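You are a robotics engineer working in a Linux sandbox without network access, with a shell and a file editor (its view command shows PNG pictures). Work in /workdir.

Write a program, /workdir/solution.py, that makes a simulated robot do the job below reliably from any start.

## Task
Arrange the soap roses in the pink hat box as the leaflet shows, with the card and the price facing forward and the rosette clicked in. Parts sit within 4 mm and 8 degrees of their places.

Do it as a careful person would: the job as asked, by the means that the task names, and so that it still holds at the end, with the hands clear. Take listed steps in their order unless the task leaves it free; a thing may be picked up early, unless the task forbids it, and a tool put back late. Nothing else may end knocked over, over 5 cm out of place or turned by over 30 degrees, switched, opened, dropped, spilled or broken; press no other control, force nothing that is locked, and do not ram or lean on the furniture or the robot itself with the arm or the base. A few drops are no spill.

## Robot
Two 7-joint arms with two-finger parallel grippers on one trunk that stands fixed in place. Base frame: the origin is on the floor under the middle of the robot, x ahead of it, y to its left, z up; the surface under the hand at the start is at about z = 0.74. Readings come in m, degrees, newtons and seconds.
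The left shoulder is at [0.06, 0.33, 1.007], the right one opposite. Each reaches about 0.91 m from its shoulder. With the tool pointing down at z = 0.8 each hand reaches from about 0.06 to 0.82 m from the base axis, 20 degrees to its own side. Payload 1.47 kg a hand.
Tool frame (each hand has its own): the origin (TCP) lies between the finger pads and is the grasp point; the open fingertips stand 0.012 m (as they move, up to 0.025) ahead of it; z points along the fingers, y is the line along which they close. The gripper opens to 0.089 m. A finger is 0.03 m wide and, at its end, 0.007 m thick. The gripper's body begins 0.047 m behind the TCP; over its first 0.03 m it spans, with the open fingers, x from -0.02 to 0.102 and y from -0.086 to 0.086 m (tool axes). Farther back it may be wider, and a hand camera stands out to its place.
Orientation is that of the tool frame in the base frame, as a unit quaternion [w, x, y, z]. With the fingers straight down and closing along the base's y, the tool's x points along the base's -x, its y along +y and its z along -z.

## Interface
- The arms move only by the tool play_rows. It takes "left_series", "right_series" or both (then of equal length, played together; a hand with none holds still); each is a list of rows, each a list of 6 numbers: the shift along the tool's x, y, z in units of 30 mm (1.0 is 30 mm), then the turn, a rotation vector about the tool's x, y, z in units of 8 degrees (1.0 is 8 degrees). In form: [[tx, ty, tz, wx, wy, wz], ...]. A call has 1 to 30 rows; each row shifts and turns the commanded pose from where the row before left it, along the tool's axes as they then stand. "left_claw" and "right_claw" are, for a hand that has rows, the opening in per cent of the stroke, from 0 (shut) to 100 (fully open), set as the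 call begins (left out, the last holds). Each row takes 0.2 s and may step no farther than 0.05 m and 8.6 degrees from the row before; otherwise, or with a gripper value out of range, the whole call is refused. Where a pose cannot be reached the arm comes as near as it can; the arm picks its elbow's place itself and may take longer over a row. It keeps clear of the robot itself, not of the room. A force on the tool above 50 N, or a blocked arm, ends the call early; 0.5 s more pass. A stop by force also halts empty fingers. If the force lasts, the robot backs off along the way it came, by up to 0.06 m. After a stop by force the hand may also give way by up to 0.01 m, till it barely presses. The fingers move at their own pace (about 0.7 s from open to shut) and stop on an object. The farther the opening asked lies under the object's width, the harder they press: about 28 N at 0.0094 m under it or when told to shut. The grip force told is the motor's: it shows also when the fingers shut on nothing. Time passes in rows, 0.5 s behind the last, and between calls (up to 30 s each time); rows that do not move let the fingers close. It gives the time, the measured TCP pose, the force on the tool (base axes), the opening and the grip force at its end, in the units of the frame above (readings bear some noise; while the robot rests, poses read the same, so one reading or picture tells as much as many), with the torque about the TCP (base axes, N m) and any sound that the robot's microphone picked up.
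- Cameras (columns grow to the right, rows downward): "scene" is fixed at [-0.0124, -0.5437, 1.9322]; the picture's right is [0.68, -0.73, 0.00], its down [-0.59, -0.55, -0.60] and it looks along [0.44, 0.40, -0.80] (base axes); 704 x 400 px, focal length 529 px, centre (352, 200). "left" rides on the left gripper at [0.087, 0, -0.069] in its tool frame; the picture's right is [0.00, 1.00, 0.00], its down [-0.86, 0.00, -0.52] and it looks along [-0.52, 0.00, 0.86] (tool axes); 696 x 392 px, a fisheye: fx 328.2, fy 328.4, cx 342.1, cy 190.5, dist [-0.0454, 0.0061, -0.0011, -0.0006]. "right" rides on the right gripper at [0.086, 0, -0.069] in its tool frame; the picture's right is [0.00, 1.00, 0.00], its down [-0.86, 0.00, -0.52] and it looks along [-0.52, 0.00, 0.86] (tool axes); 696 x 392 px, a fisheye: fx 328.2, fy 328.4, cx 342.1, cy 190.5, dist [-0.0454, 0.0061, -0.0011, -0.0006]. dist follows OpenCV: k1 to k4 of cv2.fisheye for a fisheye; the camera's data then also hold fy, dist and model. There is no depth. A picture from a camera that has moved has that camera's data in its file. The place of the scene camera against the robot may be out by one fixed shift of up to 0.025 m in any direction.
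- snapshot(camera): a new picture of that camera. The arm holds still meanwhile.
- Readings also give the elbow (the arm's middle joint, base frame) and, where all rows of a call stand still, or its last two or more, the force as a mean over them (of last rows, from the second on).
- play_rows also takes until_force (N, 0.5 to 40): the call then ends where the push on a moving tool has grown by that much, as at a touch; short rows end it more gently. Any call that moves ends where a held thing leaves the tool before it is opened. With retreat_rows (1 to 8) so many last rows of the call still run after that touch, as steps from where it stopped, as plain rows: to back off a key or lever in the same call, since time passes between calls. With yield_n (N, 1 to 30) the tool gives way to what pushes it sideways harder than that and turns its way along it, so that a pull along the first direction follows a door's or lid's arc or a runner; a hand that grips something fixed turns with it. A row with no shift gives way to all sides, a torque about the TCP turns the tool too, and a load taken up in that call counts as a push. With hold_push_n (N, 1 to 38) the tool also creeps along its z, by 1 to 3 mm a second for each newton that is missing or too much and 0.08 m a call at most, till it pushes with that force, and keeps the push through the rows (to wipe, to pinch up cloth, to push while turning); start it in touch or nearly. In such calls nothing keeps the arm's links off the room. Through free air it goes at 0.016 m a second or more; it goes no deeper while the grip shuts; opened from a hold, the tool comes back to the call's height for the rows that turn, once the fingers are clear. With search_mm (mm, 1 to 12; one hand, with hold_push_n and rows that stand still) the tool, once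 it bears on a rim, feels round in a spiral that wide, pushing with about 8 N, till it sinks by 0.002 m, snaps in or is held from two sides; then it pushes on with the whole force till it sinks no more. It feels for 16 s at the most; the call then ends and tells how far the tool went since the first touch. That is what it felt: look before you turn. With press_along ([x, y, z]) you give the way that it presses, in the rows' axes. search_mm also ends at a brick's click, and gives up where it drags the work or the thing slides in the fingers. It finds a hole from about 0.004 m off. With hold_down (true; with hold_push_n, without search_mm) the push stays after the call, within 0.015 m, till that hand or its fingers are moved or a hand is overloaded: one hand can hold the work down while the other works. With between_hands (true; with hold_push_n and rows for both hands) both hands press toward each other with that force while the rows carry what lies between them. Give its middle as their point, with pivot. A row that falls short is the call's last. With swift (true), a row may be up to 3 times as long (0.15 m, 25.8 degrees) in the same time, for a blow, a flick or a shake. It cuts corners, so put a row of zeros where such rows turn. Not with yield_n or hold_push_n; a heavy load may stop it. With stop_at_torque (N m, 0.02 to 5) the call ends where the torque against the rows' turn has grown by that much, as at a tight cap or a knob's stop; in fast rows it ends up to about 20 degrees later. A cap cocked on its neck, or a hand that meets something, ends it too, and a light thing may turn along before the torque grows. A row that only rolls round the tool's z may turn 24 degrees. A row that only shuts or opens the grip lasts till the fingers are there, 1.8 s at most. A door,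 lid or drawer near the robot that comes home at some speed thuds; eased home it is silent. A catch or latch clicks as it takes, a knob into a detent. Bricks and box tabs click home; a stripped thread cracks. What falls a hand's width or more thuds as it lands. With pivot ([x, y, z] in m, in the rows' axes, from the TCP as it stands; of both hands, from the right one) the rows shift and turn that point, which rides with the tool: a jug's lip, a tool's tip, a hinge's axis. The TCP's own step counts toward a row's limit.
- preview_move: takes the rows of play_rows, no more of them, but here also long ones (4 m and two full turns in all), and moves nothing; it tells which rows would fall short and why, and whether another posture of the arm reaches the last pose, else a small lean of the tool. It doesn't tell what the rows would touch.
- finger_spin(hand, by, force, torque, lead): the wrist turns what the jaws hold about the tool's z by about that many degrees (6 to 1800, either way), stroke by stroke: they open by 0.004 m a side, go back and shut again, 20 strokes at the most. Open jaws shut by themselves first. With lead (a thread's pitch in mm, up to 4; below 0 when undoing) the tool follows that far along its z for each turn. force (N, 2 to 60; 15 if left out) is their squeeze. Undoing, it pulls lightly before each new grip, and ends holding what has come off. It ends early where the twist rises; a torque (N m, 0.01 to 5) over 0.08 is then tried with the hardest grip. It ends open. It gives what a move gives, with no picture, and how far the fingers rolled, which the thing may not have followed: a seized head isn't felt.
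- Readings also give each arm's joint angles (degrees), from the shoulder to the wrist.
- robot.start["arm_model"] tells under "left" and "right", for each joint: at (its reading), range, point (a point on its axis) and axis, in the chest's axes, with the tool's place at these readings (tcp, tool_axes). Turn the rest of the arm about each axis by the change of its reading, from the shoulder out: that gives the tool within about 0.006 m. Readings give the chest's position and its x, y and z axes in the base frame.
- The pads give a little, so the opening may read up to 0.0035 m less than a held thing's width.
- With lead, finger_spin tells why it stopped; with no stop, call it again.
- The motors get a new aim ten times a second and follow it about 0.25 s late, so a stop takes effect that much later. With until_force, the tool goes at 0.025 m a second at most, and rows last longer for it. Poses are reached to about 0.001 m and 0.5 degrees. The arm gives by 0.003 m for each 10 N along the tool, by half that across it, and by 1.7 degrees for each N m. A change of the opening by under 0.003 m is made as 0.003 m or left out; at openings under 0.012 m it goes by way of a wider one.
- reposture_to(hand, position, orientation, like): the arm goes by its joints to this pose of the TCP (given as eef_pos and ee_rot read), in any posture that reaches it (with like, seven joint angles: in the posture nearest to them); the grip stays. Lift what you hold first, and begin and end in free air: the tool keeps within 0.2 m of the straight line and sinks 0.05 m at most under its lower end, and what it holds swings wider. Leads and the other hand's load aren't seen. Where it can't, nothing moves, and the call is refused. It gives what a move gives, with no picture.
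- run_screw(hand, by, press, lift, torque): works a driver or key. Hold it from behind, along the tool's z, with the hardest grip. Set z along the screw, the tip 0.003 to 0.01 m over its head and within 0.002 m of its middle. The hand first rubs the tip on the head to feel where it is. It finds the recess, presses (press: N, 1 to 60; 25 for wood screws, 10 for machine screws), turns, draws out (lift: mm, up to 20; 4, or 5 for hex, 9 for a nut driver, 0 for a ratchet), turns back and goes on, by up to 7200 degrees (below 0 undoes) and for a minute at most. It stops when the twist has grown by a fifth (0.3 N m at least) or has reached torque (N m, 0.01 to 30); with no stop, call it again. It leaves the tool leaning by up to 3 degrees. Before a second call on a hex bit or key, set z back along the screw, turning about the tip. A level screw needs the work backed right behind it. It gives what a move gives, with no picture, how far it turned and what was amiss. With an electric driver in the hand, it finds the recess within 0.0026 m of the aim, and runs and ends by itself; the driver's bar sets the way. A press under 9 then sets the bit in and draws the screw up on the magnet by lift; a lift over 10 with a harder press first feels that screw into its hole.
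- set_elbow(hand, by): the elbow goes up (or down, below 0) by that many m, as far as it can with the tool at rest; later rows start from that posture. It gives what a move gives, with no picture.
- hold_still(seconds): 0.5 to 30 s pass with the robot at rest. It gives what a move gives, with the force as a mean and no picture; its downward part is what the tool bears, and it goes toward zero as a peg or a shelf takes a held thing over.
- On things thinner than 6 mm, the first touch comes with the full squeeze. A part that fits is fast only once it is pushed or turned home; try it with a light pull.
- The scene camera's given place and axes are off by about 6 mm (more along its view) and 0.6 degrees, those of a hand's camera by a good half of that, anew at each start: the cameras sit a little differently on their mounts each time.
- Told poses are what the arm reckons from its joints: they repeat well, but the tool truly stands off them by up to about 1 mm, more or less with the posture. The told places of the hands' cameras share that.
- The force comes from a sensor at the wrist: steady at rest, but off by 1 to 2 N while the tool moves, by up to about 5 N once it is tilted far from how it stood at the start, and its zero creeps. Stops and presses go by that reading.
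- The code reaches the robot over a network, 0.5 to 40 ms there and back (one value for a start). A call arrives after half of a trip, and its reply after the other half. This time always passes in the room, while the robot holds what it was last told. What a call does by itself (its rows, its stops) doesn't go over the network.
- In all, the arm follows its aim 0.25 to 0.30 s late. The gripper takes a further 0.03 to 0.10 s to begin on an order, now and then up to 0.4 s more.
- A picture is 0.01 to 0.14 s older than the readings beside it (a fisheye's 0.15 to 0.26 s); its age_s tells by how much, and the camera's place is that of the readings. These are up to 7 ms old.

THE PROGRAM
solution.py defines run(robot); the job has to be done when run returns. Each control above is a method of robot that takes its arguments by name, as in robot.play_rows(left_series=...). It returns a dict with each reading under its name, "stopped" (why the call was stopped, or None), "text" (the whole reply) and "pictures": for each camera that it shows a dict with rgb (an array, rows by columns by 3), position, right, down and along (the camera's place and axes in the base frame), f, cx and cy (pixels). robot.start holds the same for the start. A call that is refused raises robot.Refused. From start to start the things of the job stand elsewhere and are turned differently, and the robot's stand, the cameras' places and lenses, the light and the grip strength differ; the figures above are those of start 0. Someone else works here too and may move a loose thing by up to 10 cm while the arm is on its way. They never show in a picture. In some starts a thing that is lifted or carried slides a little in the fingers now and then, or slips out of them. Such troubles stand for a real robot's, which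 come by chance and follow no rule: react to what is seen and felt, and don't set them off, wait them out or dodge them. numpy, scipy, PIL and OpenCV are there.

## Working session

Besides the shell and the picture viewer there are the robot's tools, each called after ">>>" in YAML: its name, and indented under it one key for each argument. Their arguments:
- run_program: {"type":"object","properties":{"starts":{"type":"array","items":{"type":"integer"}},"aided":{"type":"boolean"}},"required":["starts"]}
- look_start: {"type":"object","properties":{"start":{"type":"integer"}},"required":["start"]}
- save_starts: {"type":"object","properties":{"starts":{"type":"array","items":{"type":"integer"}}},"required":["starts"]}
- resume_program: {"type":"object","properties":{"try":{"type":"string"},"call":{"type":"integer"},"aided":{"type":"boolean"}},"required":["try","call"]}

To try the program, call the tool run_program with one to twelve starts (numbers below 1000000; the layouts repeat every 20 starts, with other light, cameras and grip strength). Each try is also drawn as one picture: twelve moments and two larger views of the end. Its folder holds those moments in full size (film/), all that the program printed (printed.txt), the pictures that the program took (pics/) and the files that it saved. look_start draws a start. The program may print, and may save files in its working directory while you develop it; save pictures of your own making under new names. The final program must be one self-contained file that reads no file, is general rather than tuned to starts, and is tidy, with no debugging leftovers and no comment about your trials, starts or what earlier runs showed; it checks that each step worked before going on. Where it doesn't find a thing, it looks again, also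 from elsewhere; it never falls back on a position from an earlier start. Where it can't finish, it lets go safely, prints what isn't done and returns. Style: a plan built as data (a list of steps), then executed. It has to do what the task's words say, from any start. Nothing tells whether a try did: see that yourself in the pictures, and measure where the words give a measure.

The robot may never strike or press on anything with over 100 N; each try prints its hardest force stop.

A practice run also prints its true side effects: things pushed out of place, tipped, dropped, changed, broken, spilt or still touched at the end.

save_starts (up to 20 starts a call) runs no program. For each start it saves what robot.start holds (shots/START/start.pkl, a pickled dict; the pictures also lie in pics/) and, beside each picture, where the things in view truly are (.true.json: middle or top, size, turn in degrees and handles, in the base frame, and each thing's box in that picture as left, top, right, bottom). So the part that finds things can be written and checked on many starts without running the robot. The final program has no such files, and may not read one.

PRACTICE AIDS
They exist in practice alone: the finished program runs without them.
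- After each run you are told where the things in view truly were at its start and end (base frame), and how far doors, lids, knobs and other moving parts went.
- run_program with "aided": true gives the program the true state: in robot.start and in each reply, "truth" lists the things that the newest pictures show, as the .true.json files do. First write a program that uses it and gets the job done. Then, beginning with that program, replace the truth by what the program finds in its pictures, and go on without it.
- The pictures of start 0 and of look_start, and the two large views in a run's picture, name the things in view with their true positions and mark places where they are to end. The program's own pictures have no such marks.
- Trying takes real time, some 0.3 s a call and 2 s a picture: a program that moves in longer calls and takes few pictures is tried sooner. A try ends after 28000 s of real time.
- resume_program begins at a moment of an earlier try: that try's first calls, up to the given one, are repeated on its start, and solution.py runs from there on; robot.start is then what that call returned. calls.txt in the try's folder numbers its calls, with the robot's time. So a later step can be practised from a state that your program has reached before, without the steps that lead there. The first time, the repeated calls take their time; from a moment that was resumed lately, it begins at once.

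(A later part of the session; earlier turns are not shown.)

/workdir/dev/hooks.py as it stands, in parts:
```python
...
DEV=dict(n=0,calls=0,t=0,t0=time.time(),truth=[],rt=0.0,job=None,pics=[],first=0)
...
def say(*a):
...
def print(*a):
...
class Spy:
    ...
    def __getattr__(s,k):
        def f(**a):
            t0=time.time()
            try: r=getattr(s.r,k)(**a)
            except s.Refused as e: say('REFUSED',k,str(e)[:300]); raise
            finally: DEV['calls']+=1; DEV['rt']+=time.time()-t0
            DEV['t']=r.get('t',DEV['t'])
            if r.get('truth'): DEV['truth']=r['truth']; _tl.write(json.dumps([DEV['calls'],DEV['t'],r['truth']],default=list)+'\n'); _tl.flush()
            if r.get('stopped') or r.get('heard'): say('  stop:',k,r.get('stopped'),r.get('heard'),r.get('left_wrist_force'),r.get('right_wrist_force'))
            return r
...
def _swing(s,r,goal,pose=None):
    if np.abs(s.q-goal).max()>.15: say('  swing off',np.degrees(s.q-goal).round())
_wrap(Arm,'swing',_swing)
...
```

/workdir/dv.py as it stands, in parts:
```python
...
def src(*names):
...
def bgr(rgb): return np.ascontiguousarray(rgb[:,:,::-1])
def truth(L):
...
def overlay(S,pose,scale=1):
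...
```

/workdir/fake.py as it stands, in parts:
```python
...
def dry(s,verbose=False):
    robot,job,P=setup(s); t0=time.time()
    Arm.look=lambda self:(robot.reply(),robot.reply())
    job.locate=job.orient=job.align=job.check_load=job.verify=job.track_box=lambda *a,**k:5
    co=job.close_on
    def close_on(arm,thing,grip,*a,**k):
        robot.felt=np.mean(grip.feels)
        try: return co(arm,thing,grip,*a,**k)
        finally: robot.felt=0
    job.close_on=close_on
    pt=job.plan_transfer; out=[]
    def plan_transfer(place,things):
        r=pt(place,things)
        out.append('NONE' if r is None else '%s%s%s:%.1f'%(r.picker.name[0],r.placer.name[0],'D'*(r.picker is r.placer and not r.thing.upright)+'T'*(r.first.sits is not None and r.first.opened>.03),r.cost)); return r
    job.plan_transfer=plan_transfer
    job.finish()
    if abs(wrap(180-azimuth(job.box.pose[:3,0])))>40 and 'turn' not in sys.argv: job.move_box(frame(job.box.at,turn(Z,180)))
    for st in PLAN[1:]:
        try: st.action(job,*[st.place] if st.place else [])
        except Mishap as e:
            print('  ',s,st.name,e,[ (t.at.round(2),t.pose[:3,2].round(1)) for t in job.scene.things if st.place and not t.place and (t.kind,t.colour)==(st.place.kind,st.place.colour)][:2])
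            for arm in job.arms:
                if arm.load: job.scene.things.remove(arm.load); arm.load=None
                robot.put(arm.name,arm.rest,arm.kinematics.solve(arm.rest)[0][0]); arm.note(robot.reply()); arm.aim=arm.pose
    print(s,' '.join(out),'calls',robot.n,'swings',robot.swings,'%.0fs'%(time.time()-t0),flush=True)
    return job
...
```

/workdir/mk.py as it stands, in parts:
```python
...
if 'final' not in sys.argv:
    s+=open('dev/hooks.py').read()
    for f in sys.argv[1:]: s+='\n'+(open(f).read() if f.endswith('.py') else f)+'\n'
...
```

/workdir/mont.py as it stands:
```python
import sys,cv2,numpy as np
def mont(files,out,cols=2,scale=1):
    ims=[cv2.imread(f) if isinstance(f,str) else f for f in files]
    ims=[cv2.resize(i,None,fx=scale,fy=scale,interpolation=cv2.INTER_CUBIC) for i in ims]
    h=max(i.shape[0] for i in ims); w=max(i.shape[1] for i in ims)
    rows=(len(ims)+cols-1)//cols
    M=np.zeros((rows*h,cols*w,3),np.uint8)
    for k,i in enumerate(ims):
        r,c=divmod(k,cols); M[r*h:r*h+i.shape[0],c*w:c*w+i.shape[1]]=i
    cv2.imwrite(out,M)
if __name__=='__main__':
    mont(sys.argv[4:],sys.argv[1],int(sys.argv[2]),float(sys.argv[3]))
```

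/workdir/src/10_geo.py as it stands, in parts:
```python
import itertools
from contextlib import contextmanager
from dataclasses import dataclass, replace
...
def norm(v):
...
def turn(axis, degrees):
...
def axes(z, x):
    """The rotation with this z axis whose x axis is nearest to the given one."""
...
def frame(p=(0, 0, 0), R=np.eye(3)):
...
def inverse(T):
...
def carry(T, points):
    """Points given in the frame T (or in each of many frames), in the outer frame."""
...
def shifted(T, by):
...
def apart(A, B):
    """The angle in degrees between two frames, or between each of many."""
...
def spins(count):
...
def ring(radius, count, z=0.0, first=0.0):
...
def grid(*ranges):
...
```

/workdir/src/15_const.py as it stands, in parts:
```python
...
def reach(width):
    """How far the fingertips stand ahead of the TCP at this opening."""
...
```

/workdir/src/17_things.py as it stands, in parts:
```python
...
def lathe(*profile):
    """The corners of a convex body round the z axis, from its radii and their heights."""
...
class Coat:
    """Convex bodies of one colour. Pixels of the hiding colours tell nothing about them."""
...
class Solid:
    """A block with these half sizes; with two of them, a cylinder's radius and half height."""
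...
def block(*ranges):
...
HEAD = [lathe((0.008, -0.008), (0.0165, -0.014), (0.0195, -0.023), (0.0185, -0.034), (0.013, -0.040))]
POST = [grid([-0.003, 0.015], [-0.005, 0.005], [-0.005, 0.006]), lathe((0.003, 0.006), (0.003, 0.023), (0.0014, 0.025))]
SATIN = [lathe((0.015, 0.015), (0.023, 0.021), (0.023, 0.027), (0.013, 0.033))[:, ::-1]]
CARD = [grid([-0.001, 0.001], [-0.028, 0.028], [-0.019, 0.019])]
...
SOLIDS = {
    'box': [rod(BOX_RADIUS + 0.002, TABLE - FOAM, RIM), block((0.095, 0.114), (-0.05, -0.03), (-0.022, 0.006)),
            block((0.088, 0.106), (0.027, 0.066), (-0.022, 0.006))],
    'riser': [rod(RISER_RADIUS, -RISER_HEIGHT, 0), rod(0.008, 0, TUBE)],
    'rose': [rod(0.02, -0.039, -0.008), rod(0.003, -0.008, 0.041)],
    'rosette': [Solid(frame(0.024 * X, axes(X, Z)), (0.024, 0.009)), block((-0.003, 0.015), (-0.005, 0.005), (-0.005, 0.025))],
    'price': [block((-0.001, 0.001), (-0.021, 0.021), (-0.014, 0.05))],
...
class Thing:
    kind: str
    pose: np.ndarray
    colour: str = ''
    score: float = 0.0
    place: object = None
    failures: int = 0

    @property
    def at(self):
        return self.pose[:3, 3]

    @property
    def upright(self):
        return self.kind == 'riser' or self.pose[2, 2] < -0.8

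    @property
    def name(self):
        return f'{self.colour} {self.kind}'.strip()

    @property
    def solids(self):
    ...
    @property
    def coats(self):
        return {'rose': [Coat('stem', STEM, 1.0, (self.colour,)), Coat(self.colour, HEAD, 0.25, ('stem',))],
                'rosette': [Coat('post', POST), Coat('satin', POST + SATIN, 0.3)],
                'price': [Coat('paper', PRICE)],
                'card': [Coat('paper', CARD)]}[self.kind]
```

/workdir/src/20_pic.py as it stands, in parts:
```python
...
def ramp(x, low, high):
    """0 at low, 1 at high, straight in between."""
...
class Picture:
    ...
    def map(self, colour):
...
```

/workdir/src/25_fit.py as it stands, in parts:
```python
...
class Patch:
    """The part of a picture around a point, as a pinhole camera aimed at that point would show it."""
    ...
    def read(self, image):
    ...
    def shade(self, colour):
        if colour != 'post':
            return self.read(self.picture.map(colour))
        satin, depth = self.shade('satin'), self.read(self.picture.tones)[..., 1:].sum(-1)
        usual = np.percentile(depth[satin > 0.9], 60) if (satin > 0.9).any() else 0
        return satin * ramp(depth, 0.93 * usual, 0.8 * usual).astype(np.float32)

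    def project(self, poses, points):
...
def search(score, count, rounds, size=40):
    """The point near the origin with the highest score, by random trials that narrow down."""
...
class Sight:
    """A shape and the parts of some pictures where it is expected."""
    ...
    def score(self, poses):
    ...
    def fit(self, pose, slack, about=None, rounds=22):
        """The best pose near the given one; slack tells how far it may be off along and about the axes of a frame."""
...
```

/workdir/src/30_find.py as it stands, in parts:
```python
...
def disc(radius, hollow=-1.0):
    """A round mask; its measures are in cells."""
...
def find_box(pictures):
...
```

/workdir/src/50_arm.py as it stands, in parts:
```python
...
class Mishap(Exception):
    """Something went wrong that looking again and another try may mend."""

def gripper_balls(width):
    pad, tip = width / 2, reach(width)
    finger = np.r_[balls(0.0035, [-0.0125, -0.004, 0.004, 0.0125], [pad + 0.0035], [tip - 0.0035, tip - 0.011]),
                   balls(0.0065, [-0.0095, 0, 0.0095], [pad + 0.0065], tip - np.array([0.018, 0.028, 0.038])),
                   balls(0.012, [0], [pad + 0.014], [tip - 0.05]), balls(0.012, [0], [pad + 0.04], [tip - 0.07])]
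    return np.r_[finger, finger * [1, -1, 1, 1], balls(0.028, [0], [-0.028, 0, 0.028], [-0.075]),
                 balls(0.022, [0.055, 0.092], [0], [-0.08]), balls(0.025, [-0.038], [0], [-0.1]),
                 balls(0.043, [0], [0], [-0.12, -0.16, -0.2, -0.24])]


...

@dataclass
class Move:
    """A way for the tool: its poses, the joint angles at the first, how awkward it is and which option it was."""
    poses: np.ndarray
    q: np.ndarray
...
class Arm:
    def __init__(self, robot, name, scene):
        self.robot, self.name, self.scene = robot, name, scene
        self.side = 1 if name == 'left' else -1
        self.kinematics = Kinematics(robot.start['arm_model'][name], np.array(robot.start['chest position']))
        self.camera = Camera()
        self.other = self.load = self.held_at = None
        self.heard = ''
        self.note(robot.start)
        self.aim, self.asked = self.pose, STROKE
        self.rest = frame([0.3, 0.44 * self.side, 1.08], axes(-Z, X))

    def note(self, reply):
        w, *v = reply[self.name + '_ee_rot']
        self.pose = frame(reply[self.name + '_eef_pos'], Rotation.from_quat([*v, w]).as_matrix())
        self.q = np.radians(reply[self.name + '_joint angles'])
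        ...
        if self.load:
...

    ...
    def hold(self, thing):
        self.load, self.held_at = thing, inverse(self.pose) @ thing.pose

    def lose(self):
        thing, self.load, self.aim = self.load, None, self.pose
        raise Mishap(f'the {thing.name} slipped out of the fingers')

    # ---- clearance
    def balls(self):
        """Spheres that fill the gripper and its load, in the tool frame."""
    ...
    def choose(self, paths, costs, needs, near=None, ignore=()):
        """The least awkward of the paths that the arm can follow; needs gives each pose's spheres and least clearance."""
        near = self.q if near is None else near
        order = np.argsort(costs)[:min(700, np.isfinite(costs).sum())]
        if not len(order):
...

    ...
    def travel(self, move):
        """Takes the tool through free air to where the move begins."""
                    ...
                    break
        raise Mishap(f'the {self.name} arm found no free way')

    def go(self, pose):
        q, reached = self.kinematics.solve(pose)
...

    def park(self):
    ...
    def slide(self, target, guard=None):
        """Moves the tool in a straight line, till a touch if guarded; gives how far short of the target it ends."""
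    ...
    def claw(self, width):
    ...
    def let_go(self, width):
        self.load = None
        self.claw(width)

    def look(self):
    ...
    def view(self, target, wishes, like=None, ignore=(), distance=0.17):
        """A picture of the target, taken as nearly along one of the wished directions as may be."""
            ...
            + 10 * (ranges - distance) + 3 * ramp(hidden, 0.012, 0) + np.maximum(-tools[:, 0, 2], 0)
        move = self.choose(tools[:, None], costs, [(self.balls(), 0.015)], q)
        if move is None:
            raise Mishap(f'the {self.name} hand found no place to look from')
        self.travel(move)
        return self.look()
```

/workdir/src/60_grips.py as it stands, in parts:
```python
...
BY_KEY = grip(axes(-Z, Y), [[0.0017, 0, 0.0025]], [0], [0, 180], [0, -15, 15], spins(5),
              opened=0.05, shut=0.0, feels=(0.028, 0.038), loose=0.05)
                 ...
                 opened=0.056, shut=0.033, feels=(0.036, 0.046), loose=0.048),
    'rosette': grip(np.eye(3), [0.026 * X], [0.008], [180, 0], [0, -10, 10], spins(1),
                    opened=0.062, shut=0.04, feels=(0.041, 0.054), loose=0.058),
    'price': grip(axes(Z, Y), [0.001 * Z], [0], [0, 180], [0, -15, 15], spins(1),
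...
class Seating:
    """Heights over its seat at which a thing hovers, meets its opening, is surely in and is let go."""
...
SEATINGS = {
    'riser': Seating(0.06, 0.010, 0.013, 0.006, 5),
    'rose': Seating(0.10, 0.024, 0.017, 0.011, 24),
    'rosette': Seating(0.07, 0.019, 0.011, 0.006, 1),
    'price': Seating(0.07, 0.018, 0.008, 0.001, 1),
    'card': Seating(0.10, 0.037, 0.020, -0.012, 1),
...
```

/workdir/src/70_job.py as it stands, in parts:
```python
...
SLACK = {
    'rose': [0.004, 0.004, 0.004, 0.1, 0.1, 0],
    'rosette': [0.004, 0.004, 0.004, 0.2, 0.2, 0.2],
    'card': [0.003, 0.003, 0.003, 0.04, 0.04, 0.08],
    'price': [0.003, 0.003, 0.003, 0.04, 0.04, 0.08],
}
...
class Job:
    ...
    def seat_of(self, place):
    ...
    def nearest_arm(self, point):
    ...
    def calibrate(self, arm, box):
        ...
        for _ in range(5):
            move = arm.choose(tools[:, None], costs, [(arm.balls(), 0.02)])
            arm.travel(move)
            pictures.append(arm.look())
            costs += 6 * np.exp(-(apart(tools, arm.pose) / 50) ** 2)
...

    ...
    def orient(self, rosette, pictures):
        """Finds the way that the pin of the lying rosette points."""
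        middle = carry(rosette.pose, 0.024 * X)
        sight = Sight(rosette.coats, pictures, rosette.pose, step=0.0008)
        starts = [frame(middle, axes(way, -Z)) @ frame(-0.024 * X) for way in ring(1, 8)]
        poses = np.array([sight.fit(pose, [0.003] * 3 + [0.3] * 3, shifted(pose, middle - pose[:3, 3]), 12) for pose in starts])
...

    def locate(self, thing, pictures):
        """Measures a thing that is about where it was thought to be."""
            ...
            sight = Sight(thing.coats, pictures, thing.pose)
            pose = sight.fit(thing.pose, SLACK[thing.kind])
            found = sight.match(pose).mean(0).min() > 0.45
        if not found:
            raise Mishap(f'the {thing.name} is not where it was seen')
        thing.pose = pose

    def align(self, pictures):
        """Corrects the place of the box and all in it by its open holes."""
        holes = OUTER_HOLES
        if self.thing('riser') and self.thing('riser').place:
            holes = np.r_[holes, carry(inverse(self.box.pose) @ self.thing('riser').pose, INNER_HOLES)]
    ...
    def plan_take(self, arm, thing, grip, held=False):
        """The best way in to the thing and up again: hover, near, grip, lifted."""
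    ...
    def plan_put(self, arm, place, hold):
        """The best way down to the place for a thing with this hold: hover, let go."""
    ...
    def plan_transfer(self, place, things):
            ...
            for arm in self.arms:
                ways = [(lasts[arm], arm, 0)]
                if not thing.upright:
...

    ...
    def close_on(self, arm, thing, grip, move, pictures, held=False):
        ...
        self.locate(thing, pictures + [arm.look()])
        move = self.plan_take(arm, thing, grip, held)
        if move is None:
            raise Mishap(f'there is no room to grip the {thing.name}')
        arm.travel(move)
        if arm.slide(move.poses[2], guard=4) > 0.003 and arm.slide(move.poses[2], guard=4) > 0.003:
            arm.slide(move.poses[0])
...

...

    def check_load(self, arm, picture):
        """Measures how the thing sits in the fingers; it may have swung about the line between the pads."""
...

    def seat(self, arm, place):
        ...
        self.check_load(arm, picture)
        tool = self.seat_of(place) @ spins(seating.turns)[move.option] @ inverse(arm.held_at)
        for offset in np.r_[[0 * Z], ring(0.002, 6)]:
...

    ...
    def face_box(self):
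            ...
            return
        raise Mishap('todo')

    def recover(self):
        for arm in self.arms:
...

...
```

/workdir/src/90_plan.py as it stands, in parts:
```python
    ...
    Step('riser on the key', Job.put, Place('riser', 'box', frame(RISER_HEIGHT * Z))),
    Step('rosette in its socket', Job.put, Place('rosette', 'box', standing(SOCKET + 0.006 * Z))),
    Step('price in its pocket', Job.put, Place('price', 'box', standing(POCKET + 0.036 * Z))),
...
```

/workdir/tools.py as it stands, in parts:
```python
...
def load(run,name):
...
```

View /workdir/v/a.png

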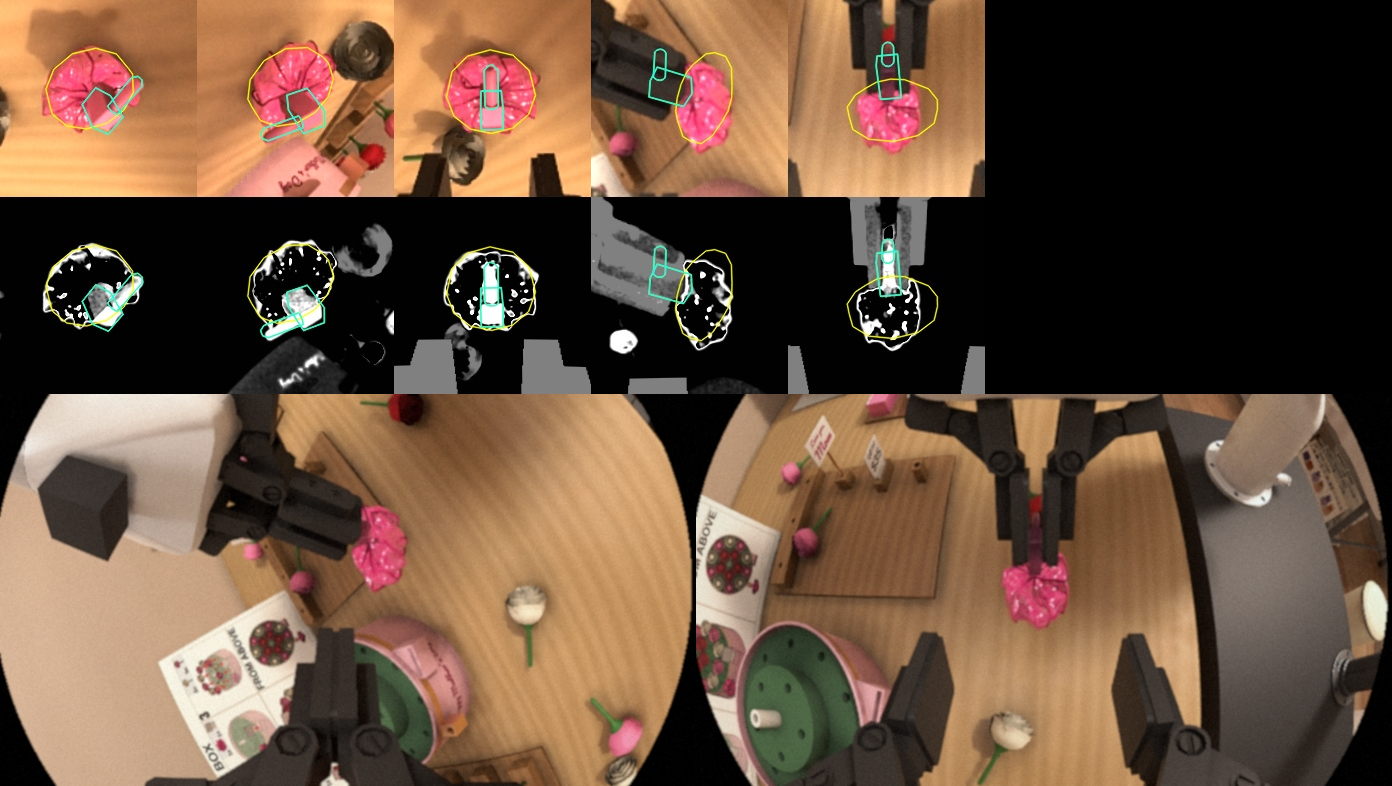

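```bash
cd /workdir && cat >> dv.py <<'E'
def kept(f,G):
    d=pickle.load(open(f,'rb')); P=[]
    for k in d['pics']:
        p=object.__new__(G['Picture']); p.__dict__.update({a:b for a,b in k.items() if a not in('png','offset','wood')})
        p.rgb=cv2.imdecode(k['png'],1); p.maps={}; p.camera=G['Camera'](); p.camera.offset=k['offset']; p.camera.wood=k['wood']; P.append(p)
    return P,d['pose'],d['start']
def sheet(rows,name='v/a.png'):
    rows=[np.hstack([cv2.copyMakeBorder(i,0,max(j.shape[0] for j in r)-i.shape[0],0,0,0) for i in r]) for r in rows]
    w=max(r.shape[1] for r in rows); cv2.imwrite(name,np.vstack([cv2.copyMakeBorder(r,0,0,0,w-r.shape[1],0) for r in rows]))
E
cat > t1.py <<'E'
from dv import *
exec(src())
def shade(self, colour):
    if colour != 'post':
        return self.read(self.picture.map(colour))
    satin, depth = self.shade('satin'), self.read(self.picture.tones)[..., 1:].sum(-1)
    usual = np.percentile(depth[satin > 0.9], 60) if (satin > 0.9).any() else 0
    pale = satin * ramp(depth, 0.93 * usual, 0.8 * usual).astype(np.float32)
    return cv2.morphologyEx(pale, cv2.MORPH_OPEN, disc(0.0015 / self.step))
Patch.shade=shade
D=[kept(f,globals()) for f in ['runs/016_start41/fit_0163_1.pkl','runs/016_start43/fit_0117_1.pkl','runs/016_start43/fit_0167_2.pkl']]
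def model(v):
    r,dz,x0,x1,x2,x3,r0,r3,pw,pz0,pz1,px0,tip=v
    post=[grid([px0,x0+.002],[-pw,pw],[pz0,pz1]), lathe((.003,.006),(.003,tip-.002),(.0014,tip))]
    satin=[np.concatenate([ring(a,16,b) for a,b in ((r0,x0),(r,x1),(r,x2),(r3,x3))])[:,::-1]+dz*Z]
    return [Coat('post',post),Coat('satin',post+satin,.6)]
v=np.array([.023,0,.015,.021,.027,.033,.015,.013,.005,-.005,.006,-.003,.025])
SS=[Sight(model(v),P,pose,step=.0004) for P,pose,_ in D]; poses=[d[1] for d in D]
for it in range(4):
    for i,S in enumerate(SS): S.coats=model(v); poses[i]=S.fit(poses[i],[.001]*3+[.05]*3)
    def sc(xs):
        out=[]
        for x in xs:
            t=0
            for S,p in zip(SS,poses): S.coats=model(v+x*.0012); t+=S.score(p[None])[0]
            out.append(t-3*(x**2).sum())
        return np.array(out)
    v=v+.0012*search(sc,len(v),20); print((v*1000).round(1),sc(np.zeros((1,len(v)))))
rows=[]
for S,p in list(zip(SS,poses))[:2]:
    S.coats=model(v); o=overlay(S,p,1); rows.append(o)
sheet(rows)
E
python t1.py
```

```text
[24.2 -1.6 12.3 19.9 27.8 32.6 15.6 11.7  4.6 -3.3  6.6 -2.5 24.2] [9538.1818]
[24.3 -2.4 12.1 19.2 26.9 32.7 15.7 12.2  4.5 -3.2  7.4 -2.2 24.2] [9690.8655]
[24.4 -2.8 12.3 19.  26.  32.5 15.8 12.7  4.5 -2.9  7.4 -2.3 24.6] [9748.8254]
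[24.4 -3.2 12.3 18.6 25.5 32.1 16.1 12.9  4.5 -2.8  7.5 -2.5 24.6] [9786.0927]
```

View /workdir/v/a.png

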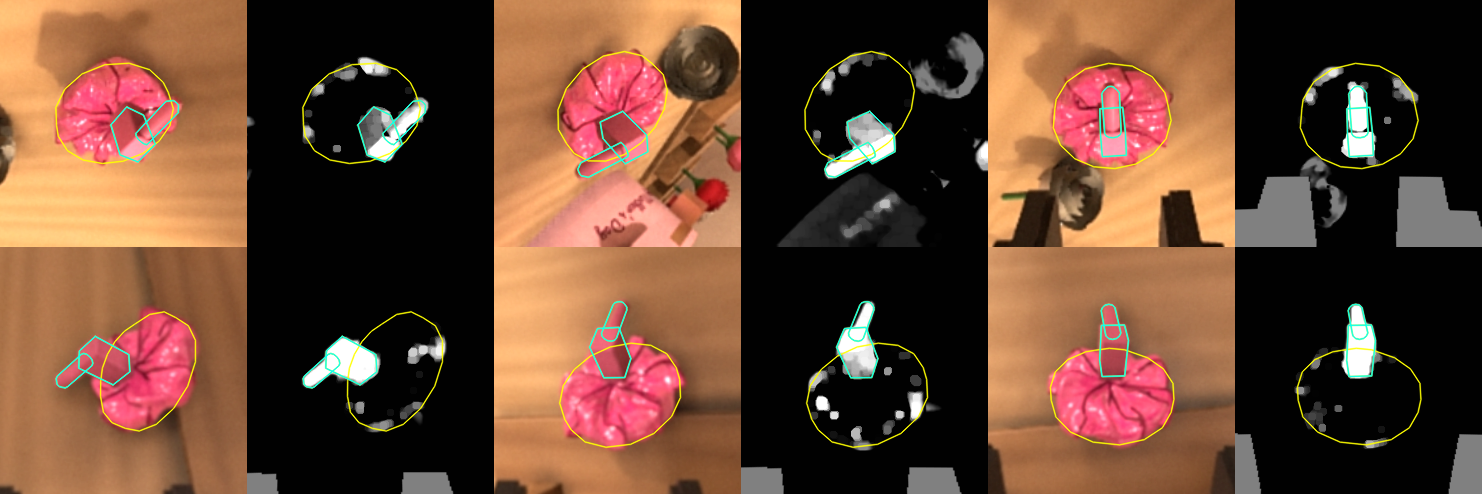

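```bash
cd /workdir
python - <<'E'
def sub(p,*pairs):
    s=open(p).read()
    for a,b in zip(pairs[::2],pairs[1::2]):
        assert a in s,(p,a)
        s=s.replace(a,b)
    open(p,'w').write(s)
open('ed.py','w').write('''def sub(p,*pairs):
    s=open(p).read()
    for a,b in zip(pairs[::2],pairs[1::2]):
        assert a in s,(p,a)
        s=s.replace(a,b)
    open(p,'w').write(s)
def between(p,a,b,new):
    s=open(p).read(); i=s.index(a); j=s.index(b,i) if b else len(s)
    open(p,'w').write(s[:i]+new+s[j:])
''')
from ed import *
sub('src/17_things.py',
"POST = [grid([-0.003, 0.015], [-0.005, 0.005], [-0.005, 0.006]), lathe((0.003, 0.006), (0.003, 0.023), (0.0014, 0.025))]",
"POST = [grid([-0.0027, 0.014], [-0.0045, 0.0045], [-0.005, 0.005]), lathe((0.003, 0.005), (0.003, 0.0205), (0.0014, 0.0225))]",
"SATIN = [lathe((0.015, 0.015), (0.023, 0.021), (0.023, 0.027), (0.013, 0.033))[:, ::-1]]",
"SATIN = [lathe((0.016, 0.0125), (0.0246, 0.019), (0.0246, 0.0255), (0.013, 0.032))[:, ::-1] - 0.0055 * Z]",
"Solid(frame(0.024 * X, axes(X, Z)), (0.024, 0.009)), block((-0.003, 0.015), (-0.005, 0.005), (-0.005, 0.025))",
"Solid(frame([0.023, 0, -0.0055], axes(X, Z)), (0.024, 0.008)), block((-0.003, 0.015), (-0.005, 0.005), (-0.005, 0.022))",
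"    failures: int = 0\n","    failures: int = 0\n    held: bool = False\n",
"""    def coats(self):
        return {""","""    def coats(self):
        rosette = [body * [1, 0.7 if self.held else 1, 1] for body in POST + SATIN]
        return {""",
"[Coat('post', POST), Coat('satin', POST + SATIN, 0.3)]","[Coat('post', rosette[:2]), Coat('satin', rosette, 0.6)]")
sub('src/25_fit.py',"        return satin * ramp(depth, 0.93 * usual, 0.8 * usual).astype(np.float32)\n",
"        pale = satin * ramp(depth, 0.93 * usual, 0.8 * usual).astype(np.float32)\n        return cv2.morphologyEx(pale, cv2.MORPH_OPEN, disc(0.0015 / self.step))\n")
sub('src/60_grips.py',"[0.026 * X], [0.008], [180, 0], [0, -10, 10], spins(1),\n                    opened=0.062, shut=0.04, feels=(0.041, 0.054), loose=0.058)",
"[[0.025, 0, -0.0055]], [0.009], [180, 0], [0, -10, 10], spins(1),\n                    opened=0.058, shut=0.024, feels=(0.025, 0.05), loose=0.058)",
"'rosette': Seating(0.07, 0.019, 0.011, 0.006, 1)","'rosette': Seating(0.07, 0.017, 0.010, 0.002, 1)")
sub('src/90_plan.py',"SOCKET + 0.006 * Z","SOCKET + 0.006 * Z")
sub('src/50_arm.py',
"        self.load, self.held_at = thing, inverse(self.pose) @ thing.pose\n","        self.load, self.held_at, thing.held = thing, inverse(self.pose) @ thing.pose, True\n",
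"        thing, self.load, self.aim = self.load, None, self.pose\n","        thing, self.load, self.aim = self.load, None, self.pose\n        thing.held = False\n",
"        self.load = None\n        self.claw(width)","        self.load.held, self.load = self.load is self.other.load, None\n        self.claw(width)",
"        self.heard = ''\n        self.note","        self.heard, self.barred = '', []\n        self.note",
"""        order = np.argsort(costs)[:min(700""","""        for pose in self.barred:
            costs = costs + 5 * ((norm(paths[:, 0, :3, 3] - pose[:3, 3]) < 0.04) & (apart(paths[:, 0], pose) < 25))
        order = np.argsort(costs)[:min(700""",
"        raise Mishap(f'the {self.name} arm found no free way')","        self.barred.append(pose)\n        raise NoWay(f'the {self.name} arm found no free way')",
'''def gripper_balls(width):''','''class NoWay(Mishap):
    """An arm cannot get to a pose."""


def gripper_balls(width):''',
"""        move = self.choose(tools[:, None], costs, [(self.balls(), 0.015)], q)
        if move is None:
            raise Mishap(f'the {self.name} hand found no place to look from')
        self.travel(move)
        return self.look()""","""        self.attain(lambda: self.choose(tools[:, None], costs, [(self.balls(), 0.015)], q), 'look')
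        return self.look()""",
"""    def go(self, pose):""","""    def attain(self, plan, purpose):
        \"\"\"Goes to where the planned move begins; plans anew if there is no way to there.\"\"\"
        for _ in range(4):
            if move := plan():
                with suppress(NoWay):
                    self.travel(move)
                    return move
        raise Mishap(f'the {self.name} hand has no room to {purpose}')

    def go(self, pose):""")
sub('src/10_geo.py',"import contextmanager","import contextmanager, suppress")
sub('src/70_job.py',
"""            move = arm.choose(tools[:, None], costs, [(arm.balls(), 0.02)])
            arm.travel(move)
""","""            arm.attain(lambda: arm.choose(tools[:, None], costs, [(arm.balls(), 0.02)]), 'look')
""",
"ways = [(lasts[arm], arm, 0)]","ways = [(lasts[arm], arm, 0 if thing.upright else 5)]",
"middle = carry(rosette.pose, 0.024 * X)","middle = rosette.solids[0].pose[:3, 3]",
"frame(middle, axes(way, -Z)) @ frame(-0.024 * X)","frame(middle, axes(way, -Z)) @ frame(-SOLIDS['rosette'][0].pose[:3, 3])",
"""        move = self.plan_take(arm, thing, grip, held)
        if move is None:
            raise Mishap(f'there is no room to grip the {thing.name}')
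        arm.travel(move)
""","""        move = arm.attain(lambda: self.plan_take(arm, thing, grip, held), f'grip the {thing.name}')
""",
"""            pose = sight.fit(thing.pose, SLACK[thing.kind])
""","""            holder = next((arm for arm in self.arms if arm.load is thing), None)
            pose = sight.fit(thing.pose, HELD_SLACK, holder.pads) if holder else sight.fit(thing.pose, SLACK[thing.kind])
""",
"""        thing.pose = pose

    def align""","""        thing.pose = pose
        for arm in self.arms:
            if arm.load is thing:
                arm.hold(thing)

    def align""",
"""

@dataclass
class Transfer""","""HELD_SLACK = [0.003, 0.0015, 0.003, 0.02, 0.12, 0.03]


@dataclass
class Transfer""")
sub('src/50_arm.py',"    def note(self, reply):","""    @property
    def pads(self):
        return self.pose @ frame((reach(self.width) - 0.008) * Z)

    def note(self, reply):""")
between('src/70_job.py',"    def check_load(","        tool = self.seat_of(place) @ spins",'''    def inspect(self, arm):
        """Measures the held thing and the box together, with the other hand's camera."""
        thing, side = arm.load, arm.pose[:3, 1]
        target = carry(thing.pose, 0.02 * Z)
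        side = side * np.sign(side @ (target - arm.other.pose[:3, 3]))
        pictures = [arm.other.view(target, [turn(Z, swing) @ side - 0.6 * Z]) for swing in (-30, 30)]
        arm.other.park()
        self.align(pictures)
        self.locate(thing, pictures)

    def check_load(self, arm, picture):
        """Measures how the thing sits in the fingers; it may have swung about the line between the pads."""
        thing = arm.load
        if thing.kind == 'rose':
            sight = Sight(thing.coats, [picture], thing.pose)
            thing.pose = sight.fit(thing.pose, [0.0007, 0.001, 0.0007, 0.02, 0.05, 0], arm.pads)
            arm.hold(thing)
        elif thing.kind != 'riser':
            self.inspect(arm)

    def seat(self, arm, place):
        """Lowers the held thing into its place and lets go."""
        thing, seating = arm.load, SEATINGS[place.kind]
        move = arm.attain(lambda: self.plan_put(arm, place, inverse(arm.held_at)), f'put the {thing.name} in')
        picture = arm.look()
        self.align([picture])
        self.check_load(arm, picture)
''')
between('src/70_job.py',"        raise Mishap('todo')","    def recover(",'''        self.turn_box(swing)

    def turn_box(self, swing):
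        """Lifts the box a little by its key and turns it on the spot."""
        box, shares = self.box, np.linspace(0, 1, 7)
        tools = (box.pose @ BY_KEY.rolls[:, None] @ BY_KEY.holds).reshape(-1, 4, 4)
        ways = [np.array([frame(box.at + 0.01 * Z, turn(Z, share * by)) @ frame(-box.at) for share in shares])
                for by in (swing, swing - 360 * np.sign(swing))]
        paths = np.concatenate([np.concatenate([shifted(tools, 0.06 * Z)[:, None], tools[:, None], way @ tools[:, None]], 1) for way in ways])
        costs = np.concatenate([np.tile(BY_KEY.costs, len(BY_KEY.rolls)) + extra for extra in (0, 1)])
        arm = self.nearest_arm(box.at)
        arm.other.park()
        self.align([arm.view(box.at, [-Z], distance=0.22)])
        move = arm.attain(lambda: arm.choose(paths, costs, [(gripper_balls(BY_KEY.opened), 0.005)] * paths.shape[1], ignore=[box]), 'turn the box')
        arm.claw(BY_KEY.opened)
        if arm.slide(move.poses[1], guard=4) > 0.003:
            raise Mishap('the fingers met something at the key')
        arm.claw(BY_KEY.shut)
        if not BY_KEY.feels[0] < arm.width < BY_KEY.feels[1]:
            raise Mishap('the fingers missed the key')
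        arm.hold(box)
        for pose in move.poses[2:]:
            arm.slide(pose)
        arm.slide(shifted(arm.aim, -0.011 * Z), guard=5)
        arm.let_go(BY_KEY.loose)
        arm.slide(shifted(arm.aim, 0.06 * Z))
        box.pose = find_box([arm.view(box.at, [-Z + 0.4 * side * Y], distance=0.22) for side in (1, -1)])

''')
sub('dev/hooks.py',"say('REFUSED',k,str(e)[:300])","say('REFUSED',k,str(e)[:100],{q:np.round(v,3).tolist() if q!='hand' else v for q,v in a.items() if 'series' not in q},DEV.get(a.get('hand')))",
"            DEV['t']=r.get('t',DEV['t'])\n","            DEV['t']=r.get('t',DEV['t'])\n            for h in ('left','right'): DEV[h]=r.get(h+'_joint angles',DEV.get(h))\n",
"if np.abs(s.q-goal).max()>.15","if np.abs(s.q-goal).max()>.4")
sub('fake.py',"job.locate=job.orient=","job.inspect=job.locate=job.orient=")
E
python fake.py 21 && python mk.py "DEV['keep']=1"
```

```text
21 rr:0.4 lr:2.4 rr:0.7 ll:0.7 ll:0.3 ll:1.1 rl:1.3 rl:1.5 rl:2.2 lr:1.3 lr:2.8 lr:1.3 rl:1.3 ll:0.2 ll:0.1 ll:0.4 lr:1.3 lr:3.3 rr:0.7 calls 525 swings 130 41s
1683 lines
```

>>> run_program:
  starts: [41,43,46]
  aided: true

```text
start 41: the program ran to its end; ended at 267 s after 199 calls; force stops 0; side effects: none; picture: runs/017_start41/film.png
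truly, at the start (base frame, m): pink hat box middle [0.604, 0.021, 0.781], turned -100.0 degrees; green foam riser middle [0.58, -0.187, 0.777], turned -90.0 degrees; pink soap rose middle [0.667, -0.217, 0.761], turned 167.0 degrees; cream soap rose middle [0.404, 0.026, 0.759], turned -28.0 degrees; pink soap rose middle [0.699, 0.274, 0.789], turned -90.0 degrees; cream soap rose middle [0.361, 0.423, 0.759], turned -52.0 degrees; pink soap rose middle [0.5, 0.208, 0.789], turned -90.0 degrees; cream soap rose middle [0.632, 0.274, 0.789], turned -90.0 degrees; pink soap rose middle [0.364, 0.163, 0.759], turned -161.0 degrees; cream soap rose middle [0.371, 0.269, 0.759], turned 3.0 degrees; pink soap rose middle [0.759, -0.348, 0.759], turned 135.0 degrees; cream soap rose middle [0.792, 0.409, 0.759], turned -24.0 degrees; red soap rose middle [0.49, 0.471, 0.759], turned 124.0 degrees; red soap rose middle [0.565, 0.341, 0.789], turned -90.0 degrees; red soap rose middle [0.566, 0.208, 0.789], turned -90.0 degrees; red soap rose middle [0.701, 0.208, 0.789], turned -90.0 degrees
truly, at the end (base frame, m): pink hat box middle [0.604, 0.021, 0.781], turned -100.0 degrees; green foam riser middle [0.611, 0.02, 0.839], turned -100.0 degrees; pink soap rose middle [0.667, -0.217, 0.761], turned 167.0 degrees; cream soap rose middle [0.395, 0.022, 0.753], turned -15.0 degrees; pink soap rose middle [0.699, 0.274, 0.789], turned -90.0 degrees; cream soap rose middle [0.361, 0.423, 0.759], turned -52.0 degrees; pink soap rose middle [0.5, 0.208, 0.789], turned -90.0 degrees; cream soap rose middle [0.632, 0.274, 0.789], turned -90.0 degrees; pink soap rose middle [0.364, 0.163, 0.759], turned -161.0 degrees; cream soap rose middle [0.371, 0.269, 0.759], turned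 3.0 degrees; pink soap rose middle [0.759, -0.348, 0.759], turned 135.0 degrees; cream soap rose middle [0.792, 0.409, 0.759], turned -24.0 degrees; red soap rose middle [0.49, 0.471, 0.759], turned 124.0 degrees; red soap rose middle [0.565, 0.341, 0.789], turned -90.0 degrees; red soap rose middle [0.566, 0.208, 0.789], turned -90.0 degrees; red soap rose middle [0.701, 0.208, 0.789], turned -90.0 degrees
146 rosette in its socket: the rosette is not where it was seen
199 rosette in its socket: the rosette is not where it was seen
199 not done: rosette in its socket
199 end: sim 267 s, real 356 s, of it robot 335 s

start 43: the program ran to its end; ended at 246 s after 192 calls; force stops 0; side effects: none; picture: runs/017_start43/film.png
truly, at the start (base frame, m): pink hat box middle [0.63, 0.039, 0.781], turned -79.0 degrees; green foam riser middle [0.568, -0.173, 0.777], turned -90.0 degrees; pink soap rose middle [0.553, -0.37, 0.759], turned -38.0 degrees; cream soap rose middle [0.499, 0.275, 0.789], turned -90.0 degrees; pink soap rose middle [0.699, 0.274, 0.789], turned -90.0 degrees; cream soap rose middle [0.374, 0.376, 0.759], turned 117.0 degrees; pink soap rose middle [0.379, 0.15, 0.759], turned -86.0 degrees; cream soap rose middle [0.791, 0.387, 0.759], turned 81.0 degrees; pink soap rose middle [0.639, 0.466, 0.759], turned 102.0 degrees; cream soap rose middle [0.632, 0.207, 0.789], turned -90.0 degrees; pink soap rose middle [0.443, -0.389, 0.759], turned -54.0 degrees; cream soap rose middle [0.633, 0.342, 0.789], turned -90.0 degrees; red soap rose middle [0.566, 0.275, 0.789], turned -90.0 degrees; red soap rose middle [0.508, 0.422, 0.759], turned 81.0 degrees; red soap rose middle [0.415, 0.015, 0.759], turned 55.0 degrees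; red soap rose middle [0.701, 0.208, 0.789], turned -90.0 degrees
truly, at the end (base frame, m): pink hat box middle [0.63, 0.039, 0.781], turned -79.0 degrees; green foam riser middle [0.637, 0.041, 0.839], turned -79.0 degrees; pink soap rose middle [0.553, -0.37, 0.759], turned -38.0 degrees; cream soap rose middle [0.499, 0.275, 0.789], turned -90.0 degrees; pink soap rose middle [0.699, 0.274, 0.789], turned -90.0 degrees; cream soap rose middle [0.374, 0.376, 0.759], turned 117.0 degrees; pink soap rose middle [0.379, 0.15, 0.759], turned -86.0 degrees; cream soap rose middle [0.791, 0.387, 0.759], turned 81.0 degrees; pink soap rose middle [0.639, 0.466, 0.759], turned 102.0 degrees; cream soap rose middle [0.632, 0.207, 0.789], turned -90.0 degrees; pink soap rose middle [0.443, -0.389, 0.759], turned -54.0 degrees; cream soap rose middle [0.633, 0.342, 0.789], turned -90.0 degrees; red soap rose middle [0.566, 0.275, 0.789], turned -90.0 degrees; red soap rose middle [0.508, 0.422, 0.759], turned 81.0 degrees; red soap rose middle [0.415, 0.015, 0.759], turned 55.0 degrees; red soap rose middle [0.701, 0.208, 0.789], turned -90.0 degrees
150 rosette in its socket: the rosette is not where it was seen
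192 rosette in its socket: no hand can bring it there
192 not done: rosette in its socket
192 end: sim 246 s, real 345 s, of it robot 324 s

start 46: the program ran to its end; ended at 285 s after 219 calls; force stops 0; side effects: rose bow is still touched; picture: runs/017_start46/film.png
truly, at the start (base frame, m): pink hat box middle [0.406, -0.007, 0.781], turned 78.0 degrees; green foam riser middle [0.399, -0.375, 0.769], turned -166.0 degrees; pink soap rose middle [0.534, -0.212, 0.767], turned 82.0 degrees; cream soap rose middle [0.339, 0.21, 0.759], turned 163.0 degrees; pink soap rose middle [0.699, 0.224, 0.789], turned -90.0 degrees; cream soap rose middle [0.788, 0.237, 0.759], turned -125.0 degrees; pink soap rose middle [0.648, 0.051, 0.759], turned 55.0 degrees; cream soap rose middle [0.572, 0.379, 0.759], turned -176.0 degrees; pink soap rose middle [0.792, 0.335, 0.759], turned -84.0 degrees; cream soap rose middle [0.632, 0.156, 0.789], turned -90.0 degrees; pink soap rose middle [0.568, -0.41, 0.759], turned 21.0 degrees; cream soap rose middle [0.673, 0.372, 0.759], turned 122.0 degrees; red soap rose middle [0.391, 0.32, 0.759], turned -39.0 degrees; red soap rose middle [0.494, 0.421, 0.759], turned -153.0 degrees; red soap rose middle [0.643, -0.07, 0.759], turned -143.0 degrees; red soap rose middle [0.701, 0.157, 0.789], turned -90.0 degrees
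truly, at the end (base frame, m): pink hat box middle [0.395, -0.006, 0.781], turned -90.0 degrees; green foam riser middle [0.401, -0.007, 0.839], turned -161.0 degrees; pink soap rose middle [0.534, -0.212, 0.767], turned 82.0 degrees; cream soap rose middle [0.339, 0.21, 0.759], turned 163.0 degrees; pink soap rose middle [0.699, 0.224, 0.789], turned -90.0 degrees; cream soap rose middle [0.788, 0.237, 0.759], turned -125.0 degrees; pink soap rose middle [0.648, 0.051, 0.759], turned 55.0 degrees; cream soap rose middle [0.572, 0.379, 0.759], turned -176.0 degrees; pink soap rose middle [0.792, 0.335, 0.759], turned -84.0 degrees; cream soap rose middle [0.632, 0.156, 0.789], turned -90.0 degrees; pink soap rose middle [0.568, -0.41, 0.759], turned 21.0 degrees; cream soap rose middle [0.673, 0.372, 0.759], turned 122.0 degrees; red soap rose middle [0.391, 0.32, 0.759], turned -39.0 degrees; red soap rose middle [0.494, 0.421, 0.759], turned -153.0 degrees; red soap rose middle [0.643, -0.07, 0.759], turned -143.0 degrees; red soap rose middle [0.701, 0.157, 0.789], turned -90.0 degrees
168 rosette in its socket: the rosette is not where it was seen
219 rosette in its socket: the rosette is not where it was seen
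219 not done: rosette in its socket
219 end: sim 285 s, real 410 s, of it robot 389 s
```

```bash
cd /workdir && cat > lg.sh <<'E'
#!/bin/bash
# lg.sh run start [from] [to]
grep -v "^   [a-z]" runs/$1_start$2/log.txt | awk -v a=${3:-0} -v b=${4:-99999} '{n=substr($1,2)+0; if ($1 !~ /^\[/ || (n>=a && n<=b)) print}' | sed -e 's/stopped in row [0-9]* (\([a-z]*\) hand): the force on the tool changed.*got/touch/' -e 's/np.float64//g; s/array//g; s/  */ /g' | cut -c1-250
E
chmod +x lg.sh; ./lg.sh 017 41 100; ./lg.sh 017 43 100 160; ./lg.sh 017 46 70 170
```

```text
[105 140s 189r] PLAN rosette [ 0.1048 -0.0397] (([ 0.402 , -0.0905, 0.774 ]), 'lying', 'left', 'right', 0.026, (2.4))
[118 158s 209r] fit fit_0118_1.jpg satin at [ 0.4026 -0.0921 0.7752] moved [ 0.2 -0.2 0.1] [-1.5 0.2 1.3] match [[0.65, 0.87, 0.85], [0.92, 0.93, 0.92]] true-est cream soap rose [ 1.4 118.1 -16.2]
[120 162s 211r] slide left 4 to [ 0.4015 -0.1016 0.7898] short 0.7 ang 0.1
[121 162s 212r] claw left 0.0 0.0068
[130 174s 229r] fit fit_0130_2.jpg satin at [0.3685 0.0999 0.9389] moved [1. 0.6 0.3] [-0.7 2.6 -0.5] match [[0.58, 0.82], [0.91, 0.88]] true-est pink soap rose [ -4.5 63.1 -179.9]
[132 178s 233r] slide right 4 to [0.3689 0.0672 0.9349] short 0.4 ang 0.4
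[133 180s 236r] claw right 0.024 0.032
[139 189s 249r] align 3 [-0.8394 0.812 -0.373 ] 0.15
[146 198s 263r] align 15 [-0.3671 -1.5899 1.8393] -0.59
[146 198s 263r] fit fit_0146_3.jpg satin at [0.5122 0.073 0.8919] moved [ 0.7 -4.5 1. ] [ 0.7 -0.8 0.7] match [[0.03, 0.02], [0.84, 0.64]] true-est green foam riser [ 98.8 -53. -52.9]
[146 198s 263r] !! rosette in its socket: the rosette is not where it was seen
[147 200s 265r] stop: play_rows None thud [0.3, -0.4, -0.7] [0.5, -0.2, 0.3]
[188 243s 328r] STOCK 
[188 243s 329r] PLAN rosette [ 0.1048 -0.0397] (([0.4214, 0.0487, 0.7795]), 'lying', 'right', 'left', 0.026, (3.5))
[199 267s 356r] fit fit_0199_4.jpg satin at [0.4196 0.0426 0.773 ] moved [ 1. -0.2 -5.7] [ -0.8 -15.7 0.7] match [[0.03, 0.07, 0.06], [0.93, 0.9, 0.95]] true-est cream soap rose [-24.6 -20.6 -20. ]
[199 267s 356r] !! rosette in its socket: the rosette is not where it was seen
[199 267s 356r] !! not done: rosette in its socket
[199 267s 356r] !! end: sim 267 s, real 356 s, of it robot 335 s
[107 143s 196r] PLAN rosette [ 0.1048 -0.0397] (([ 0.4364, -0.2181, 0.7698]), 'lying', 'left', 'right', 0.026, (4.0))
[120 158s 214r] fit fit_0120_1.jpg satin at [ 0.4333 -0.2197 0.7696] moved [ 0. -0. 0.2] [-0.2 0.4 -0.1] match [[0.91, 0.9, 0.91], [0.95, 0.93, 0.94]] true-est pink soap rose [ 9.7 -169.3 -10.6]
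[122 162s 216r] slide left 4 to [ 0.422 -0.2166 0.7816] short 0.7 ang 0.4
[123 163s 217r] claw left 0.0 0.0067
[132 176s 237r] fit fit_0132_2.jpg satin at [0.3694 0.0972 0.942 ] moved [ 0.8 0.5 -3.7] [-1. -1. 0.2] match [[0.82, 0.82], [0.96, 0.88]] true-est pink soap rose [ 9.6 52.8 -183. ]
[134 180s 242r] slide right 4 to [0.3697 0.0648 0.9361] short 0.2 ang 0.2
[135 182s 245r] claw right 0.024 0.0325
[141 192s 260r] align 3 [-0.6804 -0.3209 -0.4869] 0.15
[150 204s 280r] align 16 [-1.5216 -0.8837 -0.2621] 0.35
[150 204s 280r] fit fit_0150_3.jpg satin at [0.5226 0.0584 0.8912] moved [ 3. -1.2 1.8] [ 1.4 3.3 -1.6] match [[0.68, 0.1], [0.84, 0.67]] true-est green foam riser [114.4 -17.4 -52.2]
[150 204s 280r] !! rosette in its socket: the rosette is not where it was seen
[151 205s 282r] stop: play_rows None thud [0.6, -0.1, -0.2] [0.1, 0.2, -0.1]
[71 82s 109r] CAL 0.22 [-0.3192 0.8174 0.7925]
[71 82s 115r] STOCK 
[76 98s 133r] align 9 [-0.7101 -0.4241 1.1889] -0.03
[79 105s 140r] slide right 4 to [ 0.4025 -0.0066 0.8353] short 0.5 ang 0.2
[80 106s 142r] claw right 0.0 0.0323
[88 117s 158r] slide right 5 to [ 0.3992 -0.0062 0.8343] short 0.9 ang 0.2
[96 125s 170r] PLAN riser [0. 0.] (([ 0.3994, -0.3742, 0.7681]), 'up', 'right', 'right', 0.036, (0.4))
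[108 139s 188r] slide right 4 to [ 0.3996 -0.3758 0.8011] short 0.5 ang 0.3
[109 141s 190r] claw right 0.009 0.0121
[113 146s 199r] align 7 [0.0678 0.1094 0.263 ] -0.06
[114 149s 204r] slide right 5 to [ 0.402 -0.0063 0.8865] short 0.4 ang 0.3
[115 150s 206r] stop: play_rows touch None [-0.1, 0.0, 0.0] [-0.1, 0.5, -0.5]
[115 150s 206r] slide right 3.5 to [ 0.402 -0.0063 0.8765] short 2.3 ang 0.3
[123 158s 216r] PLAN rosette [ 0.1048 -0.0397] (([ 0.6995, -0.4095, 0.7743]), 'lying', 'right', 'left', 0.026, (3.4))
[138 177s 238r] fit fit_0138_1.jpg satin at [ 0.6993 -0.4107 0.7741] moved [-0. -0.6 0.1] [-3.1 0.4 1.7] match [[0.92, 0.76, 0.89], [0.94, 0.89, 0.92]] true-est pink soap rose [-131.3 0.7 -15.1]
[140 181s 241r] slide right 4 to [ 0.6929 -0.4056 0.7896] short 0.7 ang 0.4
[141 182s 243r] claw right 0.0 0.0068
[152 199s 271r] fit fit_0152_2.jpg satin at [ 0.371 -0.2203 0.9383] moved [0.6 1.1 1.1] [-0.4 0.2 -0.6] match [[0.43, 0.79], [0.92, 0.9]] true-est pink soap rose [ 163. 8.3 -171.3]
[154 202s 276r] slide left 4 to [ 0.3706 -0.1878 0.933 ] short 0.6 ang 0.2
[155 204s 279r] claw left 0.024 0.0319
[161 214s 295r] align 3 [-0.7114 0.6137 0.1859] 0.12
[168 225s 313r] align 18 [-0.561 -0.3875 -0.2363] -0.04
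[168 225s 313r] fit fit_0168_3.jpg satin at [0.2988 0.0352 0.89 ] moved [-1.8 2.1 1.7] [0.6 1.3 0.7] match [[0.01, 0.39], [0.63, 0.92]] true-est green foam riser [102.2 -42.2 -51. ]
[168 225s 313r] !! rosette in its socket: the rosette is not where it was seen
```

```bash
cd /workdir && python - <<'E'
from dv import *
r=lambda f:cv2.imread('runs/017_start'+f)
P=sorted(glob.glob('runs/017_start41/pics/*.png')); 
exec(src())
Q,_,_=kept('runs/017_start41/fit_0146_3.pkl',globals())
sheet([[r('41/fit_0146_3.jpg'),r('43/fit_0150_3.jpg'),r('46/fit_0168_3.jpg')],[bgr(q.rgb) for q in Q],[r('41/fit_0199_4.jpg')[:200],r('41/fit_0130_2.jpg')[:200]]])
E
```

```text
(no output)
```

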